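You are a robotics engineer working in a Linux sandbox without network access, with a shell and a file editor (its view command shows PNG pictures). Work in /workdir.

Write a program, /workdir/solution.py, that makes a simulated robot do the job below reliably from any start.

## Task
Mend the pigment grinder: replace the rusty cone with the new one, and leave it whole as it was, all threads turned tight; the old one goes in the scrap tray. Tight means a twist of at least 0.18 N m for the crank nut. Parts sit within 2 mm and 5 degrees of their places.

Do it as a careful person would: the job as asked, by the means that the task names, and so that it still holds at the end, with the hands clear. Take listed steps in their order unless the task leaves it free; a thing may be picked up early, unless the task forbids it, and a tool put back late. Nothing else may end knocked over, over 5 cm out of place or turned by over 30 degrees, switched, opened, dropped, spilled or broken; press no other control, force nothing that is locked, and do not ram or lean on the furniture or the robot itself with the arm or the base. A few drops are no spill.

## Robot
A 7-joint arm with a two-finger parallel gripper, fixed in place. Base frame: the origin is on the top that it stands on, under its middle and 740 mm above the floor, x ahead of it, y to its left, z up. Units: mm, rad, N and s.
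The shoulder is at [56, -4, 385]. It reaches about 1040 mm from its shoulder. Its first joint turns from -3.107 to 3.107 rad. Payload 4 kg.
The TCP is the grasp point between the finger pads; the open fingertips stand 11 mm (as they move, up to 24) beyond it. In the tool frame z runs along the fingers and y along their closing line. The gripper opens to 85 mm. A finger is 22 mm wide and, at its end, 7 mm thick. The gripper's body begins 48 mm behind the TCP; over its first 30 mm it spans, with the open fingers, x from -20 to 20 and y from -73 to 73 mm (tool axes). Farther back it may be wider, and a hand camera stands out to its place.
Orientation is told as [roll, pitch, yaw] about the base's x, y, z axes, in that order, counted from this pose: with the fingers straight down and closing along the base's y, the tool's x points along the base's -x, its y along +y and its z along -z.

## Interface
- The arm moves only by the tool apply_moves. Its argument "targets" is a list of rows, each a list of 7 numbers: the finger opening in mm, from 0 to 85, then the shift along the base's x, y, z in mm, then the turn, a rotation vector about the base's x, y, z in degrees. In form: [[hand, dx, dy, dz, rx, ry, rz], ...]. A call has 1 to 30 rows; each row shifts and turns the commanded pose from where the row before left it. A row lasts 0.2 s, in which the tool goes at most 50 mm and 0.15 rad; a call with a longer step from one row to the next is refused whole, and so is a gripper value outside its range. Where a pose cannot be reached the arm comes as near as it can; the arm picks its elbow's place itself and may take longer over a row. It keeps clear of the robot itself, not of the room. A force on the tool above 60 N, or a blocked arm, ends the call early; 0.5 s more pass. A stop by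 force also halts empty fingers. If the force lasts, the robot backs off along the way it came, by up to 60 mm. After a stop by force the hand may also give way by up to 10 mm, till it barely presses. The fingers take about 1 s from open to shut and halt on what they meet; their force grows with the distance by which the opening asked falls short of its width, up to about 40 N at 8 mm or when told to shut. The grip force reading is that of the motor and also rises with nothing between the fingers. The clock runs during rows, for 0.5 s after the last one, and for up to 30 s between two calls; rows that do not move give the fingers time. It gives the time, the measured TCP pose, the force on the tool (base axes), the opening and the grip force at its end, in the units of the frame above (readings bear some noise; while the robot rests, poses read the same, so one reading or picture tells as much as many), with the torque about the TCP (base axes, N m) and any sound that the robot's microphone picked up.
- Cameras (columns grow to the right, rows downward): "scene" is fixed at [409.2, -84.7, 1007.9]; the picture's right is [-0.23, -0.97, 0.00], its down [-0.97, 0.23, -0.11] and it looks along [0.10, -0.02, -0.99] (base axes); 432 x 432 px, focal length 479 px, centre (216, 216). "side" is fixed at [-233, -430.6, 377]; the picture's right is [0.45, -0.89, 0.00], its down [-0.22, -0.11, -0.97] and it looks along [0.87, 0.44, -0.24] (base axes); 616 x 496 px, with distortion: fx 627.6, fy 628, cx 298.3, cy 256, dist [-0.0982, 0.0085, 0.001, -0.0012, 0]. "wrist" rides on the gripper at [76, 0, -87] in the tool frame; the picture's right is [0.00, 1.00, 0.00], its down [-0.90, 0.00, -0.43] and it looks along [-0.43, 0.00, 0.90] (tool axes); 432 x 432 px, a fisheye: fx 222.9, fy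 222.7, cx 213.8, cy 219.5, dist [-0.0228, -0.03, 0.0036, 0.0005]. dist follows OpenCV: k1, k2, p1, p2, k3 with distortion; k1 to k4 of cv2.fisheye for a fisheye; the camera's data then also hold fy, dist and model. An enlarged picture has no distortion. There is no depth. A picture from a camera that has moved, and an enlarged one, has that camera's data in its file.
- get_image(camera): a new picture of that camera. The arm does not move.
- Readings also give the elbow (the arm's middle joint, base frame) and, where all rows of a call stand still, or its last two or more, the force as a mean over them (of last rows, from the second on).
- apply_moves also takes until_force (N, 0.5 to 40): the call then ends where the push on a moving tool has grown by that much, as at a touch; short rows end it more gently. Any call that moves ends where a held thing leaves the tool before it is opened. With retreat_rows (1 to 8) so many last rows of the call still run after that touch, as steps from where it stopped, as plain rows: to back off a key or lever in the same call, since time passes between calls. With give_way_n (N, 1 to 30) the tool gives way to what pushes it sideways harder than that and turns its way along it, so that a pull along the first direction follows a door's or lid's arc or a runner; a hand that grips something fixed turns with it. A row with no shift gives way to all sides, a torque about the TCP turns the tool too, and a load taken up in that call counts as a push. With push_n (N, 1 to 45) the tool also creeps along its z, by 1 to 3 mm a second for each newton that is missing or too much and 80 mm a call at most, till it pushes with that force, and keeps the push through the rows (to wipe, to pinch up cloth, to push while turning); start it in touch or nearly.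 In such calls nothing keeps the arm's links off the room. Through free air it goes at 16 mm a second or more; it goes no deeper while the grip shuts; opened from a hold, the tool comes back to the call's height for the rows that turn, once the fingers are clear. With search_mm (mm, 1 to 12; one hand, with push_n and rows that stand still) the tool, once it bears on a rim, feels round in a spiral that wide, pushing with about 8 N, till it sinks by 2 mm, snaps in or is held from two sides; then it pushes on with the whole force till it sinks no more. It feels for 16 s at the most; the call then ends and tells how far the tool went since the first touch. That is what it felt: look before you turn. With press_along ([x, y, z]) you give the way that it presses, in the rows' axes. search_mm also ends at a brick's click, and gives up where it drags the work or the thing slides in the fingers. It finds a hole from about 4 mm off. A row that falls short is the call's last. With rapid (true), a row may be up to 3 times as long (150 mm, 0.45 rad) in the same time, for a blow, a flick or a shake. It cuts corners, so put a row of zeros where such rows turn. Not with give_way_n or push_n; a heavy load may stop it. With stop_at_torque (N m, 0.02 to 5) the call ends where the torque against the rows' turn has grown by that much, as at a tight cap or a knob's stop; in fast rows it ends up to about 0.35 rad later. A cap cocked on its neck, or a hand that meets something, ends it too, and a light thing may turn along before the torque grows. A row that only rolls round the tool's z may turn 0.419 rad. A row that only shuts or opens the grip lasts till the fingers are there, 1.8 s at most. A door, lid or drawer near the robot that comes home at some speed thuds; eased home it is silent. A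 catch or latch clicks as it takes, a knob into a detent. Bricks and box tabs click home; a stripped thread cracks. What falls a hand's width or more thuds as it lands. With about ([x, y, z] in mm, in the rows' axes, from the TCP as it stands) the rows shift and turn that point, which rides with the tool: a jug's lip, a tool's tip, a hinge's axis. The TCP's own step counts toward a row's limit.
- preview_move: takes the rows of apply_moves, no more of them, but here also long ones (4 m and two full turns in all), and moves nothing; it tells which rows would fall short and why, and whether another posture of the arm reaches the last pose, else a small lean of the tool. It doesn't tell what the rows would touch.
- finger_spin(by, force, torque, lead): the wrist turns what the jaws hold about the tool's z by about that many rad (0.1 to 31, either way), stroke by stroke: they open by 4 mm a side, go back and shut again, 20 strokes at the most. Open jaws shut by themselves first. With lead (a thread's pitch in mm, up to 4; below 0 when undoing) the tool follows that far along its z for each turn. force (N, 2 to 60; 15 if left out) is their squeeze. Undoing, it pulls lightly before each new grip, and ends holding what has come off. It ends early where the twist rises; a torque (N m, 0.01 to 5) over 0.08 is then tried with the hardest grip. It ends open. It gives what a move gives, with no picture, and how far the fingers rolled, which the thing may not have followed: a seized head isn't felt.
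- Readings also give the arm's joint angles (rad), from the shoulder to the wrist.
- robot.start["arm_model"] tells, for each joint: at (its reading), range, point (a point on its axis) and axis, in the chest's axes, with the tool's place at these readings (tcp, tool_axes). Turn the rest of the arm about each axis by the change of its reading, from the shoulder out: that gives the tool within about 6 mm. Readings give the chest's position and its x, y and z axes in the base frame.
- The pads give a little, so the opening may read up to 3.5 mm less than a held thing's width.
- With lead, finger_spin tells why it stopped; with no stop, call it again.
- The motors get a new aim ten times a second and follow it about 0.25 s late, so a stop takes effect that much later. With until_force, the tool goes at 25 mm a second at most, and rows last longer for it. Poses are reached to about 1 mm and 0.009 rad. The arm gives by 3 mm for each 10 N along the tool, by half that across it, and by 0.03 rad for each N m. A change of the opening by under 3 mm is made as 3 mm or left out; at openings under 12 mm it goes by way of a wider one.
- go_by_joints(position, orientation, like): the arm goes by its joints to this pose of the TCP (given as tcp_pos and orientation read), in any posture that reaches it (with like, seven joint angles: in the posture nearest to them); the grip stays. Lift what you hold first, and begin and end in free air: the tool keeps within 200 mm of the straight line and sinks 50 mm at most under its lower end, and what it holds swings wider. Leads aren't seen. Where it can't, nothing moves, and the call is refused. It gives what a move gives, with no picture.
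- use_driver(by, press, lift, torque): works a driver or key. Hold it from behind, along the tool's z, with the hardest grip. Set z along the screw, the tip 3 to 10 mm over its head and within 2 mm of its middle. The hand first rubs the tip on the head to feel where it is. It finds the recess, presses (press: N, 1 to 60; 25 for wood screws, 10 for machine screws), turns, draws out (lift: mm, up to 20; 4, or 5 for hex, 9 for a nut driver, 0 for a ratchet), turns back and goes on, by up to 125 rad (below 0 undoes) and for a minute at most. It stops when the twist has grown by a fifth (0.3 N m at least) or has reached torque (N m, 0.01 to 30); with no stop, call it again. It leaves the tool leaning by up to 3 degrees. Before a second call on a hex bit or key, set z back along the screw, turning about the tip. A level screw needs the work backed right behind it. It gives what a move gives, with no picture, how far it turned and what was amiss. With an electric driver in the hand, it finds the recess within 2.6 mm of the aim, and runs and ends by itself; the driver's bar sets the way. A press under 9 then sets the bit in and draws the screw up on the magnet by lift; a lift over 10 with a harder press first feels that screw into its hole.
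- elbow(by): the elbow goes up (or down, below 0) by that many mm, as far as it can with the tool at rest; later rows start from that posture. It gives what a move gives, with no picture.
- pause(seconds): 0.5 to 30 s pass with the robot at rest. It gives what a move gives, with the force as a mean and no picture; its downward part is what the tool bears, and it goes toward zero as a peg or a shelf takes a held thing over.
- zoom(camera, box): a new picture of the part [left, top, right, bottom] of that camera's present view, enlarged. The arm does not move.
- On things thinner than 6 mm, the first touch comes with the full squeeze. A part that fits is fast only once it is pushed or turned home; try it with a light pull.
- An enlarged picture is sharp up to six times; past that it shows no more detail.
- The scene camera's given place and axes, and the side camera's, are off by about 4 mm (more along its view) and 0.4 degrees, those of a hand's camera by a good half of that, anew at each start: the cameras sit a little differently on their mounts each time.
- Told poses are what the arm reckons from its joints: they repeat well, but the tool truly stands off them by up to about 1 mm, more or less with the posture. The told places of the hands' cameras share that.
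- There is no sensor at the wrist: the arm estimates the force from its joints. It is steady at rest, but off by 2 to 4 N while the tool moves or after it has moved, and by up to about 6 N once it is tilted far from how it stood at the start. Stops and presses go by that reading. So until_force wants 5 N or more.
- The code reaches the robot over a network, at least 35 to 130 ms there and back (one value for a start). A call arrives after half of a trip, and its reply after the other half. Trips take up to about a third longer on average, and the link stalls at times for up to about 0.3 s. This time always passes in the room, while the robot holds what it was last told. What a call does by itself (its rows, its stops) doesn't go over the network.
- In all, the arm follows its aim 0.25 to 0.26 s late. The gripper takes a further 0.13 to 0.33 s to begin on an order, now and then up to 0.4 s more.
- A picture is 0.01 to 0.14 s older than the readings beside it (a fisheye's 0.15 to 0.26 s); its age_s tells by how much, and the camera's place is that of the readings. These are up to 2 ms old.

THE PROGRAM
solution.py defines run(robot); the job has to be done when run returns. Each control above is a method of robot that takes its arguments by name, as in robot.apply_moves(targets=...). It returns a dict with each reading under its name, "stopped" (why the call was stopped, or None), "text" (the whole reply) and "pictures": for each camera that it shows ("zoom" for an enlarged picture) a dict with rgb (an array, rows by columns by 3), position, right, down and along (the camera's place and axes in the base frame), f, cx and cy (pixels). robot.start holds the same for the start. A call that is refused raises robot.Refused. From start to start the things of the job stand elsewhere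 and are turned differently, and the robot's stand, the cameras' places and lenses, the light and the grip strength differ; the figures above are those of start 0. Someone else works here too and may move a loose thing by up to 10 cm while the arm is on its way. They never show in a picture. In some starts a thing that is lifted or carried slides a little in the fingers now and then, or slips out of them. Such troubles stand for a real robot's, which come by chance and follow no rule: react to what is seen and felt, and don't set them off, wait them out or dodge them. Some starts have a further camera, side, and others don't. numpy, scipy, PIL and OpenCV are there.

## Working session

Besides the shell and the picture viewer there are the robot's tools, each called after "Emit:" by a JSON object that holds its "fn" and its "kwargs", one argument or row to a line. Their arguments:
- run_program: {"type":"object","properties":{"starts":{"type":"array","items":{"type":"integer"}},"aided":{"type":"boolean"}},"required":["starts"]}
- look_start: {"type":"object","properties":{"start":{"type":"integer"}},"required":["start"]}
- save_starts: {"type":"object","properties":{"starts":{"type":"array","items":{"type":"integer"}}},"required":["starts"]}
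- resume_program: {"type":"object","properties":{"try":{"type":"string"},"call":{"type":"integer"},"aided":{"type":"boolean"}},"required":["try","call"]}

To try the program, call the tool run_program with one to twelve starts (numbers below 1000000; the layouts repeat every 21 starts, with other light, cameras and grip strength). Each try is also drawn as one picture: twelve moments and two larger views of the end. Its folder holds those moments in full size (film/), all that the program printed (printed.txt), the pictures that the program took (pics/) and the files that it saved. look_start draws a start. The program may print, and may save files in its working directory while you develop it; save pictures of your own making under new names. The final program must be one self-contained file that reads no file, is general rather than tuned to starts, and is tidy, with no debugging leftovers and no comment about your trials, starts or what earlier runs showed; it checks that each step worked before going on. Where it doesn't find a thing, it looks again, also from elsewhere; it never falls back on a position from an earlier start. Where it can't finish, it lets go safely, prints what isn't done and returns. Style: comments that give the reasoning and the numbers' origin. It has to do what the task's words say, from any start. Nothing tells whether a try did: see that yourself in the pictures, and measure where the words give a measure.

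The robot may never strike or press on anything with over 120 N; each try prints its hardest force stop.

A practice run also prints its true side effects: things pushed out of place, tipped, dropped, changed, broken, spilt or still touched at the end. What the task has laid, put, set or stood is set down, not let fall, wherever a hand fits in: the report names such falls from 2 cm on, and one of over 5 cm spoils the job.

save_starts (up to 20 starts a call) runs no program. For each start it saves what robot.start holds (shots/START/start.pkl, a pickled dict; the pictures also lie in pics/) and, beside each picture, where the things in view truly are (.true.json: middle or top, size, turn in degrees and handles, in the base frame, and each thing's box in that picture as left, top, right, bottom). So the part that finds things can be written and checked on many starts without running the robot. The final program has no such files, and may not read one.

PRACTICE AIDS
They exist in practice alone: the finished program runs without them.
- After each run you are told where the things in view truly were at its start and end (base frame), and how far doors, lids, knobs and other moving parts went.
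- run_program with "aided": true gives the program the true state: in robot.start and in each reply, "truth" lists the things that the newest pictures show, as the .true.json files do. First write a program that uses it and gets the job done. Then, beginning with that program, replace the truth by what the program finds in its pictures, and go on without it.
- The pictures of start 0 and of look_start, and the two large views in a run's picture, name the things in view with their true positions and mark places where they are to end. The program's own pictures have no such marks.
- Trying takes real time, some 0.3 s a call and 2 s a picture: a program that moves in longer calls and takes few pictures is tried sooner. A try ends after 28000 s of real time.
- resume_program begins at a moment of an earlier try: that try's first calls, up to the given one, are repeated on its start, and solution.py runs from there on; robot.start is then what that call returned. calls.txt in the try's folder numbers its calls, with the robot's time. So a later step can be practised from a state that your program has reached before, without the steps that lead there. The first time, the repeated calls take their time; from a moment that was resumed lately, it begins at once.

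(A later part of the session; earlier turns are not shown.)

Emit:
{"fn": "run_program", "kwargs": {
  "starts": [86,87,88,89,90,91,92,93,94,95,96,97]
}}

```text
start 86: the program ran to its end; ended at 620 s after 375 calls; force stops 0; side effects: none; picture: runs/054_start86/film.png
truly, at the start (base frame, mm): pigment grinder middle [236.0, 490.0, 65.0], turned 128.0 degrees; new cone middle [153.0, 269.0, 23.0], turned 107.0 degrees; grinder hopper middle [236.0, 490.0, 68.0], turned 128.0 degrees; hopper cover middle [236.0, 490.0, 95.0], turned 128.0 degrees; grinder crank middle [218.0, 513.0, 121.0], turned 128.0 degrees; crank nut middle [236.0, 490.0, 128.0], turned 128.0 degrees; scrap top [149.0, 738.0, 4.0], turned 88.0 degrees; etching paper middle [-270.0, 310.0, 110.0], its own corners [[-195.0, 405.0, 110.0], [-345.0, 405.0, 110.0], [-345.0, 215.0, 110.0], [-195.0, 215.0, 110.0]], 100% lying open; grinder leaflet middle [-32.0, 460.0, 133.0], turned 90.0 degrees; etching paper middle [-460.0, 310.0, 110.0], its own corners [[-385.0, 405.0, 110.0], [-535.0, 405.0, 110.0], [-535.0, 215.0, 110.0], [-385.0, 215.0, 110.0]], 100% lying open
truly, at the end (base frame, mm): pigment grinder middle [235.0, 490.0, 65.0], turned 128.0 degrees; new cone middle [235.0, 490.0, 63.0], turned 104.0 degrees; grinder hopper middle [236.0, 490.0, 68.0], turned 128.0 degrees; hopper cover middle [235.0, 490.0, 95.0], turned 129.0 degrees; grinder crank middle [217.0, 513.0, 121.0], turned 128.0 degrees; crank nut middle [235.0, 490.0, 128.0], turned -133.0 degrees; rusty cone middle [148.0, 734.0, 21.0], turned 149.0 degrees; scrap top [149.0, 738.0, 4.0], turned 88.0 degrees; grinder leaflet middle [-32.0, 460.0, 133.0], turned 90.0 degrees; letter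 r block middle [282.0, 200.0, 12.0], turned 76.0 degrees; scrap tray middle [149.0, 738.0, 13.0], turned 88.0 degrees; spares board middle [124.0, 223.0, 9.0], turned 86.0 degrees

start 87: the program ran to its end; ended at 604 s after 375 calls; force stops 0; side effects: none; picture: runs/054_start87/film.png
truly, at the start (base frame, mm): pigment grinder middle [466.0, -44.0, 65.0], turned 47.0 degrees; new cone middle [296.0, -29.0, 22.0], turned 173.0 degrees; grinder hopper middle [466.0, -44.0, 68.0], turned 47.0 degrees; hopper cover middle [466.0, -44.0, 95.0], turned 47.0 degrees; grinder crank middle [486.0, -23.0, 121.0], turned 47.0 degrees; crank nut middle [466.0, -44.0, 128.0], turned 47.0 degrees; scrap top [707.0, -1.0, 4.0], turned -4.0 degrees; letter r block middle [200.0, -132.0, 12.0], turned -14.0 degrees
truly, at the end (base frame, mm): pigment grinder middle [466.0, -44.0, 65.0], turned 47.0 degrees; new cone middle [466.0, -44.0, 63.0], turned 174.0 degrees; grinder hopper middle [466.0, -44.0, 68.0], turned 48.0 degrees; hopper cover middle [466.0, -44.0, 95.0], turned 48.0 degrees; grinder crank middle [487.0, -24.0, 121.0], turned 45.0 degrees; crank nut middle [466.0, -44.0, 128.0], turned 141.0 degrees; rusty cone middle [706.0, -2.0, 21.0], turned 54.0 degrees; scrap top [707.0, -1.0, 4.0], turned -4.0 degrees; grinder leaflet middle [466.0, 179.0, 133.0], turned 0.0 degrees; spares board middle [240.0, 8.0, 9.0], turned 4.0 degrees; scrap tray middle [707.0, -1.0, 13.0], turned -4.0 degrees; letter r block middle [200.0, -132.0, 12.0], turned -14.0 degrees

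start 88: the program ran to its end; ended at 607 s after 371 calls; force stops 0; side effects: none; picture: runs/054_start88/film.png
truly, at the start (base frame, mm): pigment grinder middle [467.0, -96.0, 65.0], turned 20.0 degrees; new cone middle [255.0, -72.0, 22.0], turned -33.0 degrees; grinder hopper middle [467.0, -96.0, 68.0], turned 20.0 degrees; hopper cover middle [467.0, -96.0, 95.0], turned 20.0 degrees; grinder crank middle [494.0, -86.0, 121.0], turned 20.0 degrees; crank nut middle [467.0, -96.0, 128.0], turned 20.0 degrees; scrap top [664.0, -56.0, 4.0], turned -18.0 degrees; grinder leaflet middle [410.0, 132.0, 133.0], turned 0.0 degrees; etching paper middle [260.0, 370.0, 110.0], its own corners [[355.0, 295.0, 110.0], [355.0, 445.0, 110.0], [165.0, 445.0, 110.0], [165.0, 295.0, 110.0]], 100% lying open
truly, at the end (base frame, mm): pigment grinder middle [467.0, -96.0, 65.0], turned 20.0 degrees; new cone middle [467.0, -96.0, 63.0], turned -26.0 degrees; grinder hopper middle [467.0, -96.0, 68.0], turned 20.0 degrees; hopper cover middle [467.0, -96.0, 95.0], turned 18.0 degrees; grinder crank middle [494.0, -86.0, 121.0], turned 20.0 degrees; crank nut middle [467.0, -96.0, 128.0], turned 122.0 degrees; rusty cone middle [664.0, -57.0, 21.0], turned 28.0 degrees; scrap top [664.0, -56.0, 4.0], turned -18.0 degrees; grinder leaflet middle [410.0, 132.0, 133.0], turned 0.0 degrees; scrap tray middle [664.0, -56.0, 13.0], turned -18.0 degrees; spares board middle [195.0, -52.0, 9.0], turned 10.0 degrees; letter r block middle [150.0, -182.0, 12.0], turned -14.0 degrees

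start 89: the program ran to its end; ended at 725 s after 446 calls; force stops 0; side effects: none; picture: runs/054_start89/film.png
truly, at the start (base frame, mm): pigment grinder middle [393.0, -69.0, 65.0], turned 33.0 degrees; new cone middle [250.0, 23.0, 25.0], turned -2.0 degrees; grinder hopper middle [393.0, -69.0, 68.0], turned 33.0 degrees; hopper cover middle [393.0, -69.0, 95.0], turned 33.0 degrees; grinder crank middle [417.0, -54.0, 121.0], turned 33.0 degrees; crank nut middle [393.0, -69.0, 128.0], turned 33.0 degrees; scrap top [734.0, -2.0, 4.0], turned -2.0 degrees; letter r block middle [200.0, -132.0, 12.0], turned -14.0 degrees
truly, at the end (base frame, mm): pigment grinder middle [393.0, -69.0, 65.0], turned 33.0 degrees; new cone middle [392.0, -69.0, 63.0], turned -22.0 degrees; grinder hopper middle [393.0, -69.0, 68.0], turned 3.0 degrees; hopper cover middle [393.0, -69.0, 95.0], turned 33.0 degrees; grinder crank middle [417.0, -53.0, 121.0], turned 35.0 degrees; crank nut middle [393.0, -69.0, 128.0], turned 133.0 degrees; rusty cone middle [733.0, -2.0, 21.0], turned 44.0 degrees; scrap top [734.0, -2.0, 4.0], turned -2.0 degrees; letter r block middle [200.0, -132.0, 12.0], turned -14.0 degrees; spares board middle [250.0, 22.0, 9.0], turned -2.0 degrees; grinder leaflet middle [460.0, 182.0, 133.0], turned 0.0 degrees
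truly, parts that move: white flat box right side turns from 90 (shut) to 0 (open) degrees: 0 at the start, 0 to 0 on the way, 0 at the end; white flat box right front ear turns from 90 (shut) to 0 (open) degrees: -0 at the start, -0 to -0 on the way, -0 at the end; white flat box right back ear turns from 90 (shut) to 0 (open) degrees: 0 at the start, 0 to 0 on the way, 0 at the end; white flat box right lid wing turns from 90 (shut) to 0 (open) degrees: 0 at the start, 0 to 0 on the way, 0 at the end; watercolour tin lid turns from 0 (shut) to 112 (open) degrees: 112 at the start, 112 to 112 on the way, 112 at the end

start 90: the program ran to its end; ended at 647 s after 392 calls; force stops 0; side effects: none; picture: runs/054_start90/film.png
truly, at the start (base frame, mm): pigment grinder middle [307.0, 250.0, 65.0], turned 4.0 degrees; new cone middle [189.0, 158.0, 23.0], turned -55.0 degrees; grinder hopper middle [307.0, 250.0, 68.0], turned 4.0 degrees; hopper cover middle [307.0, 250.0, 95.0], turned 4.0 degrees; grinder crank middle [336.0, 252.0, 121.0], turned 4.0 degrees; crank nut middle [307.0, 250.0, 128.0], turned 4.0 degrees; scrap top [428.0, 419.0, 4.0], turned 48.0 degrees; grinder leaflet middle [167.0, 427.0, 133.0], turned 44.0 degrees; scrap tray middle [428.0, 419.0, 13.0], turned 48.0 degrees; spares board middle [128.0, 153.0, 9.0], turned 59.0 degrees
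truly, at the end (base frame, mm): pigment grinder middle [307.0, 250.0, 65.0], turned 4.0 degrees; new cone middle [307.0, 250.0, 63.0], turned -67.0 degrees; grinder hopper middle [307.0, 250.0, 68.0], turned 5.0 degrees; hopper cover middle [307.0, 250.0, 95.0], turned 4.0 degrees; grinder crank middle [336.0, 252.0, 121.0], turned 5.0 degrees; crank nut middle [307.0, 250.0, 128.0], turned 113.0 degrees; rusty cone middle [426.0, 418.0, 21.0], turned 8.0 degrees; scrap top [428.0, 419.0, 4.0], turned 48.0 degrees; grinder leaflet middle [167.0, 427.0, 133.0], turned 44.0 degrees; scrap tray middle [428.0, 419.0, 13.0], turned 48.0 degrees; spares board middle [128.0, 153.0, 9.0], turned 59.0 degrees; letter r block middle [199.0, 13.0, 12.0], turned 31.0 degrees

start 91: the program ran to its end; ended at 637 s after 374 calls; force stops 0; side effects: none; picture: runs/054_start91/film.png
truly, at the start (base frame, mm): pigment grinder middle [487.0, -92.0, 65.0], turned -20.0 degrees; new cone middle [242.0, -45.0, 25.0], turned -151.0 degrees; grinder hopper middle [487.0, -92.0, 68.0], turned -20.0 degrees; hopper cover middle [487.0, -92.0, 95.0], turned -20.0 degrees; grinder crank middle [514.0, -102.0, 121.0], turned -20.0 degrees; crank nut middle [487.0, -92.0, 128.0], turned -20.0 degrees; scrap top [678.0, -1.0, 4.0], turned 15.0 degrees; grinder leaflet middle [378.0, 139.0, 133.0], turned 0.0 degrees; etching paper middle [260.0, 370.0, 110.0], its own corners [[355.0, 295.0, 110.0], [355.0, 445.0, 110.0], [165.0, 445.0, 110.0], [165.0, 295.0, 110.0]], 100% lying open; etching paper middle [260.0, 560.0, 110.0], its own corners [[355.0, 485.0, 110.0], [355.0, 635.0, 110.0], [165.0, 635.0, 110.0], [165.0, 485.0, 110.0]], 100% lying open
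truly, at the end (base frame, mm): pigment grinder middle [487.0, -92.0, 65.0], turned -20.0 degrees; new cone middle [487.0, -92.0, 63.0], turned -149.0 degrees; grinder hopper middle [486.0, -92.0, 68.0], turned -23.0 degrees; hopper cover middle [486.0, -92.0, 95.0], turned -22.0 degrees; grinder crank middle [514.0, -101.0, 121.0], turned -19.0 degrees; crank nut middle [487.0, -92.0, 128.0], turned 67.0 degrees; rusty cone middle [678.0, -1.0, 21.0], turned -9.0 degrees; scrap top [678.0, -1.0, 4.0], turned 15.0 degrees; grinder leaflet middle [378.0, 139.0, 133.0], turned 0.0 degrees; scrap tray middle [678.0, -1.0, 13.0], turned 15.0 degrees; spares board middle [198.0, -31.0, 9.0], turned 13.0 degrees; letter r block middle [150.0, -182.0, 12.0], turned -14.0 degrees

start 92: the program ran to its end; ended at 683 s after 391 calls; force stops 0; side effects: none; picture: runs/054_start92/film.png
truly, at the start (base frame, mm): pigment grinder middle [182.0, 524.0, 65.0], turned 91.0 degrees; new cone middle [158.0, 236.0, 25.0], turned 81.0 degrees; grinder hopper middle [182.0, 524.0, 68.0], turned 91.0 degrees; hopper cover middle [182.0, 524.0, 95.0], turned 91.0 degrees; grinder crank middle [181.0, 553.0, 121.0], turned 91.0 degrees; crank nut middle [182.0, 524.0, 128.0], turned 91.0 degrees; scrap top [154.0, 719.0, 4.0], turned 94.0 degrees; grinder leaflet middle [-32.0, 460.0, 133.0], turned 90.0 degrees; spares board middle [158.0, 236.0, 9.0], turned 81.0 degrees; letter r block middle [282.0, 200.0, 12.0], turned 76.0 degrees; scrap tray middle [154.0, 719.0, 13.0], turned 94.0 degrees
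truly, at the end (base frame, mm): pigment grinder middle [181.0, 524.0, 65.0], turned 91.0 degrees; new cone middle [181.0, 524.0, 63.0], turned 99.0 degrees; grinder hopper middle [181.0, 524.0, 68.0], turned 91.0 degrees; hopper cover middle [181.0, 524.0, 95.0], turned 99.0 degrees; grinder crank middle [182.0, 553.0, 121.0], turned 89.0 degrees; crank nut middle [181.0, 524.0, 128.0], turned 54.0 degrees; rusty cone middle [155.0, 717.0, 21.0], turned 106.0 degrees; scrap top [154.0, 719.0, 4.0], turned 94.0 degrees; grinder leaflet middle [-32.0, 460.0, 133.0], turned 90.0 degrees; scrap tray middle [154.0, 719.0, 13.0], turned 94.0 degrees; spares board middle [158.0, 236.0, 9.0], turned 81.0 degrees; letter r block middle [282.0, 200.0, 12.0], turned 76.0 degrees; white flat box right back ear middle [185.0, 499.0, -168.0], turned to 0.0 degrees (shut 90.0, open 0.0)
truly, parts that move: white flat box right back ear turns from 90 (shut) to 0 (open) degrees: 0 at the start, 0 to 0 on the way, 0 at the end; white flat box right side turns from 90 (shut) to 0 (open) degrees: 0 at the start, 0 to 0 on the way, 0 at the end; white flat box right front ear turns from 90 (shut) to 0 (open) degrees: -0 at the start, -0 to -0 on the way, -0 at the end; watercolour tin lid turns from 0 (shut) to 112 (open) degrees: 112 at the start, 112 to 112 on the way, 112 at the end

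start 93: the program ran to its end; ended at 592 s after 372 calls; force stops 0; side effects: none; picture: runs/054_start93/film.png
truly, at the start (base frame, mm): pigment grinder middle [353.0, 379.0, 65.0], turned 50.0 degrees; new cone middle [174.0, 240.0, 25.0], turned -136.0 degrees; grinder hopper middle [353.0, 379.0, 68.0], turned 50.0 degrees; hopper cover middle [353.0, 379.0, 95.0], turned 50.0 degrees; grinder crank middle [372.0, 401.0, 121.0], turned 50.0 degrees; crank nut middle [353.0, 379.0, 128.0], turned 50.0 degrees; scrap top [435.0, 499.0, 4.0], turned 54.0 degrees; grinder leaflet middle [143.0, 476.0, 133.0], turned 45.0 degrees; scrap tray middle [435.0, 499.0, 13.0], turned 54.0 degrees; spares board middle [134.0, 239.0, 9.0], turned 33.0 degrees; letter r block middle [199.0, 83.0, 12.0], turned 31.0 degrees
truly, at the end (base frame, mm): pigment grinder middle [353.0, 379.0, 65.0], turned 50.0 degrees; new cone middle [353.0, 379.0, 63.0], turned -150.0 degrees; grinder hopper middle [352.0, 379.0, 68.0], turned 50.0 degrees; hopper cover middle [353.0, 379.0, 95.0], turned 51.0 degrees; grinder crank middle [370.0, 402.0, 121.0], turned 54.0 degrees; crank nut middle [353.0, 379.0, 128.0], turned 139.0 degrees; rusty cone middle [436.0, 499.0, 21.0], turned 51.0 degrees; scrap top [435.0, 499.0, 4.0], turned 54.0 degrees; scrap tray middle [435.0, 499.0, 13.0], turned 54.0 degrees; grinder leaflet middle [143.0, 476.0, 133.0], turned 45.0 degrees; spares board middle [134.0, 239.0, 9.0], turned 33.0 degrees; letter r block middle [199.0, 83.0, 12.0], turned 31.0 degrees
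truly, parts that move: white flat box right back ear turns from 90 (shut) to 0 (open) degrees: 0 at the start, 0 to 0 on the way, 0 at the end; white flat box right lid wing turns from 90 (shut) to 0 (open) degrees: 0 at the start, 0 to 0 on the way, 0 at the end; white flat box right side turns from 90 (shut) to 0 (open) degrees: 0 at the start, 0 to 0 on the way, 0 at the end; white flat box right front ear turns from 90 (shut) to 0 (open) degrees: -0 at the start, -0 to -0 on the way, -0 at the end; watercolour tin lid turns from 0 (shut) to 112 (open) degrees: 112 at the start, 112 to 112 on the way, 112 at the end

start 94: the program ran to its end; ended at 606 s after 370 calls; force stops 0; side effects: none; picture: runs/054_start94/film.png
truly, at the start (base frame, mm): pigment grinder middle [320.0, 360.0, 65.0], turned 81.0 degrees; new cone middle [128.0, 244.0, 22.0], turned 147.0 degrees; grinder hopper middle [320.0, 360.0, 68.0], turned 81.0 degrees; hopper cover middle [320.0, 360.0, 95.0], turned 81.0 degrees; grinder crank middle [324.0, 389.0, 121.0], turned 81.0 degrees; crank nut middle [320.0, 360.0, 128.0], turned 81.0 degrees; scrap top [470.0, 553.0, 4.0], turned 43.0 degrees; grinder leaflet middle [161.0, 489.0, 133.0], turned 45.0 degrees; spares board middle [95.0, 203.0, 9.0], turned 52.0 degrees; letter r block middle [199.0, 83.0, 12.0], turned 31.0 degrees; etching paper middle [-113.0, 552.0, 110.0], its own corners [[7.0, 566.0, 110.0], [-99.0, 672.0, 110.0], [-233.0, 537.0, 110.0], [-127.0, 431.0, 110.0]], 100% lying open; scrap tray middle [470.0, 553.0, 13.0], turned 43.0 degrees
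truly, at the end (base frame, mm): pigment grinder middle [320.0, 360.0, 65.0], turned 81.0 degrees; new cone middle [320.0, 360.0, 63.0], turned 123.0 degrees; grinder hopper middle [320.0, 360.0, 68.0], turned 81.0 degrees; hopper cover middle [320.0, 360.0, 95.0], turned 77.0 degrees; grinder crank middle [324.0, 389.0, 121.0], turned 83.0 degrees; crank nut middle [320.0, 360.0, 128.0], turned -176.0 degrees; rusty cone middle [470.0, 553.0, 21.0], turned 76.0 degrees; scrap top [470.0, 553.0, 4.0], turned 43.0 degrees; grinder leaflet middle [161.0, 489.0, 133.0], turned 45.0 degrees; scrap tray middle [470.0, 553.0, 13.0], turned 43.0 degrees; spares board middle [95.0, 203.0, 9.0], turned 52.0 degrees; letter r block middle [199.0, 83.0, 12.0], turned 31.0 degrees
truly, parts that move: white flat box right back ear turns from 90 (shut) to 0 (open) degrees: 0 at the start, 0 to 0 on the way, 0 at the end; white flat box right side turns from 90 (shut) to 0 (open) degrees: 0 at the start, 0 to 0 on the way, 0 at the end; white flat box right lid wing turns from 90 (shut) to 0 (open) degrees: 0 at the start, 0 to 0 on the way, 0 at the end; white flat box right front ear turns from 90 (shut) to 0 (open) degrees: -0 at the start, -0 to -0 on the way, -0 at the end

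start 95: the program ran to its end; ended at 635 s after 370 calls; force stops 0; side effects: none; picture: runs/054_start95/film.png
truly, at the start (base frame, mm): pigment grinder middle [334.0, 230.0, 65.0], turned -7.0 degrees; new cone middle [186.0, 140.0, 25.0], turned 49.0 degrees; grinder hopper middle [334.0, 230.0, 68.0], turned -7.0 degrees; hopper cover middle [334.0, 230.0, 95.0], turned -7.0 degrees; grinder crank middle [363.0, 226.0, 121.0], turned -7.0 degrees; crank nut middle [334.0, 230.0, 128.0], turned -7.0 degrees; scrap top [547.0, 465.0, 4.0], turned 34.0 degrees; grinder leaflet middle [227.0, 412.0, 133.0], turned 44.0 degrees; scrap tray middle [547.0, 465.0, 13.0], turned 34.0 degrees
truly, at the end (base frame, mm): pigment grinder middle [334.0, 230.0, 65.0], turned -7.0 degrees; new cone middle [334.0, 230.0, 63.0], turned 41.0 degrees; grinder hopper middle [334.0, 230.0, 68.0], turned -7.0 degrees; hopper cover middle [334.0, 230.0, 95.0], turned -7.0 degrees; grinder crank middle [363.0, 225.0, 121.0], turned -9.0 degrees; crank nut middle [334.0, 230.0, 128.0], turned 96.0 degrees; rusty cone middle [548.0, 464.0, 21.0], turned -4.0 degrees; scrap top [547.0, 465.0, 4.0], turned 34.0 degrees; grinder leaflet middle [227.0, 412.0, 133.0], turned 44.0 degrees; spares board middle [186.0, 140.0, 9.0], turned 49.0 degrees; letter r block middle [270.0, 13.0, 12.0], turned 31.0 degrees; scrap tray middle [547.0, 465.0, 13.0], turned 34.0 degrees; white flat box right side middle [341.0, 221.0, -168.0], turned to 0.0 degrees (shut 90.0, open 0.0)
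truly, parts that move: white flat box right side turns from 90 (shut) to 0 (open) degrees: 0 at the start, 0 to 0 on the way, 0 at the end; white flat box right back ear turns from 90 (shut) to 0 (open) degrees: 0 at the start, 0 to 0 on the way, 0 at the end; white flat box right lid wing turns from 90 (shut) to 0 (open) degrees: 0 at the start, 0 to 0 on the way, 0 at the end; watercolour tin lid turns from 0 (shut) to 112 (open) degrees: 112 at the start, 112 to 112 on the way, 112 at the end

start 96: the program ran to its end; ended at 635 s after 394 calls; force stops 0; side effects: none; picture: runs/054_start96/film.png
truly, at the start (base frame, mm): pigment grinder middle [224.0, 481.0, 65.0], turned 135.0 degrees; new cone middle [177.0, 274.0, 23.0], turned -125.0 degrees; grinder hopper middle [224.0, 481.0, 68.0], turned 135.0 degrees; hopper cover middle [224.0, 481.0, 95.0], turned 135.0 degrees; grinder crank middle [203.0, 502.0, 121.0], turned 135.0 degrees; crank nut middle [224.0, 481.0, 128.0], turned 135.0 degrees; scrap top [154.0, 738.0, 4.0], turned 79.0 degrees; grinder leaflet middle [-31.0, 450.0, 133.0], turned 89.0 degrees; spares board middle [136.0, 227.0, 9.0], turned 95.0 degrees
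truly, at the end (base frame, mm): pigment grinder middle [224.0, 481.0, 65.0], turned 135.0 degrees; new cone middle [224.0, 481.0, 63.0], turned -132.0 degrees; grinder hopper middle [224.0, 481.0, 68.0], turned 135.0 degrees; hopper cover middle [224.0, 481.0, 95.0], turned 139.0 degrees; grinder crank middle [205.0, 503.0, 121.0], turned 132.0 degrees; crank nut middle [224.0, 481.0, 128.0], turned -126.0 degrees; rusty cone middle [155.0, 734.0, 21.0], turned 150.0 degrees; scrap top [154.0, 738.0, 4.0], turned 79.0 degrees; grinder leaflet middle [-31.0, 450.0, 133.0], turned 89.0 degrees; letter r block middle [282.0, 200.0, 12.0], turned 76.0 degrees; spares board middle [135.0, 227.0, 9.0], turned 95.0 degrees; scrap tray middle [154.0, 738.0, 13.0], turned 79.0 degrees
truly, parts that move: white flat box right back ear turns from 90 (shut) to 0 (open) degrees: 0 at the start, 0 to 0 on the way, 0 at the end; white flat box right side turns from 90 (shut) to 0 (open) degrees: 0 at the start, 0 to 0 on the way, 0 at the end; white flat box right lid wing turns from 90 (shut) to 0 (open) degrees: 0 at the start, 0 to 0 on the way, 0 at the end; white flat box back wall turns from 90 (shut) to 0 (open) degrees: -0 at the start, -0 to -0 on the way, -0 at the end; white flat box right front ear turns from 90 (shut) to 0 (open) degrees: -0 at the start, -0 to -0 on the way, -0 at the end; white flat box front wall turns from 90 (shut) to 0 (open) degrees: -0 at the start, -0 to -0 on the way, -0 at the end; watercolour tin lid turns from 0 (shut) to 112 (open) degrees: 112 at the start, 112 to 112 on the way, 112 at the end

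start 97: the program ran to its end; ended at 685 s after 392 calls; force stops 0; side effects: none; picture: runs/054_start97/film.png
truly, at the start (base frame, mm): pigment grinder middle [236.0, 493.0, 65.0], turned 113.0 degrees; new cone middle [162.0, 277.0, 22.0], turned -164.0 degrees; grinder hopper middle [236.0, 493.0, 68.0], turned 113.0 degrees; hopper cover middle [236.0, 493.0, 95.0], turned 113.0 degrees; grinder crank middle [224.0, 520.0, 121.0], turned 113.0 degrees; crank nut middle [236.0, 493.0, 128.0], turned 113.0 degrees; scrap top [154.0, 714.0, 4.0], turned 95.0 degrees; letter r block middle [282.0, 200.0, 12.0], turned 76.0 degrees; spares board middle [157.0, 224.0, 9.0], turned 97.0 degrees; grinder leaflet middle [-32.0, 460.0, 133.0], turned 90.0 degrees
truly, at the end (base frame, mm): pigment grinder middle [236.0, 493.0, 65.0], turned 113.0 degrees; new cone middle [236.0, 493.0, 63.0], turned -165.0 degrees; grinder hopper middle [236.0, 493.0, 68.0], turned 110.0 degrees; hopper cover middle [236.0, 493.0, 95.0], turned 112.0 degrees; grinder crank middle [224.0, 520.0, 121.0], turned 114.0 degrees; crank nut middle [236.0, 493.0, 128.0], turned -161.0 degrees; rusty cone middle [155.0, 712.0, 21.0], turned 124.0 degrees; scrap top [154.0, 714.0, 4.0], turned 95.0 degrees; grinder leaflet middle [-32.0, 460.0, 133.0], turned 90.0 degrees; scrap tray middle [154.0, 714.0, 13.0], turned 95.0 degrees; letter r block middle [282.0, 200.0, 12.0], turned 76.0 degrees; spares board middle [157.0, 224.0, 9.0], turned 97.0 degrees
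```

```bash
cd /workdir; cmp solution.py core_v8.py && echo same; wc -l solution.py; ls; ls -d */054* 2>/dev/null; ls -d 054* 2>/dev/null; cat sheet.py
```

```text
same
1686 solution.py
aided1.py
cal.pkl
cam.png
cones.pkl
core.py
core_v1.py
core_v2.py
core_v3.py
core_v4.py
core_v5.py
core_v6a.py
core_v6b.py
core_v7.py
core_v7a.py
core_v8.py
dat.py
dev_last.py
e1.py
e2.py
e3.py
ex1.py
ex2.py
ex3.py
ex4.py
ex5.py
ex6.py
f76.png
f83.png
g1.py
g2.py
g3.py
g4.py
g5.py
g6.py
g7.py
knob.npy
lg.sh
lib0.py
maps.pkl
mk.sh
mkback.py
mkr.sh
mkstate.py
mkx.py
mont.py
o.png
ortho.py
pics
pr.sh
q1.py
q10.py
q11.py
q12.py
q13.py
q14.py
q15.py
q16.py
q17.py
q18.py
q19.py
q2.py
q20.py
q3.py
q4.py
q5.py
q6.py
q7.py
q8.py
q9.py
r1.py
r10.py
r11.py
r12.py
r2.py
r3.py
r4.py
r5.py
r6.py
r7.py
r8.py
r9.py
runs
sc.py
sheet.png
sheet.py
shots
smoke.py
solution.py
start0
summ.py
surveys.pkl
t1.py
tail.py
tcal.pkl
uu.py
vis.py
vv.py
wide.pkl
x_brk.py
x_brk2.py
x_drop.py
x_fol.py
x_hop.py
x_lay.py
x_lay2.py
x_post.py
x_rec.py
x_tumble.py
runs/054_start86
runs/054_start87
runs/054_start88
runs/054_start89
runs/054_start90
runs/054_start91
runs/054_start92
runs/054_start93
runs/054_start94
runs/054_start95
runs/054_start96
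runs/054_start97
import sys,glob,cv2,numpy as np,re
run,a,b=sys.argv[1],int(sys.argv[2]),int(sys.argv[3]); S=int(sys.argv[4]) if len(sys.argv)>4 else 215; W=1290//S
T={int(l.split()[0]):l.split()[1] for l in open(f'runs/{run}/calls.txt') if l[0].isdigit()}
fs=[f for f in sorted(glob.glob(f'runs/{run}/pics/*zoom.png')) if a<=int(f.split('/')[-1][:3])<=b]
ims=[]
for f in fs:
    im=cv2.resize(cv2.imread(f),(S,S),interpolation=cv2.INTER_AREA); n=int(f.split('/')[-1][:3])
    cv2.putText(im,f'{n} {T.get(n,"")}',(3,14),0,0.5,(0,255,255),1); ims.append(im)
while len(ims)%W: ims.append(np.zeros((S,S,3),np.uint8))
cv2.imwrite('sheet.png',np.vstack([np.hstack(ims[i:i+W]) for i in range(0,len(ims),W)])); print(len(fs))
```

```bash
cd /workdir; ls runs/054_start89 | head -20; for s in 86 87 88 89 90 91 92 93 94 95 96 97; do echo "$s $(wc -l < runs/054_start$s/calls.txt) $(wc -c < runs/054_start$s/printed.txt)"; done; head -30 runs/054_start89/calls.txt
```

```text
calls.txt
film
film.png
pics
printed.txt
solution.py
86 375 0
87 375 0
88 371 0
89 446 0
90 392 0
91 374 0
92 391 0
93 372 0
94 370 0
95 370 0
96 394 0
97 392 0
1 1.0 s apply_moves
2 1.1 s zoom
3 6.6 s apply_moves
4 6.7 s zoom
5 8.0 s apply_moves
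6 8.0 s zoom
7 10.1 s apply_moves
8 10.2 s zoom
9 12.2 s apply_moves
10 12.2 s zoom
11 13.9 s apply_moves
12 13.9 s zoom
13 18.4 s apply_moves
14 18.5 s zoom
15 25.6 s apply_moves
16 26.3 s apply_moves
17 26.4 s zoom
18 27.9 s apply_moves
19 31.8 s apply_moves
20 31.9 s zoom
21 33.5 s apply_moves
22 36.0 s apply_moves
23 36.1 s zoom
24 38.1 s apply_moves
25 38.1 s zoom
26 39.9 s apply_moves
27 40.0 s zoom
28 41.8 s apply_moves
29 41.8 s zoom
30 44.3 s apply_moves
```

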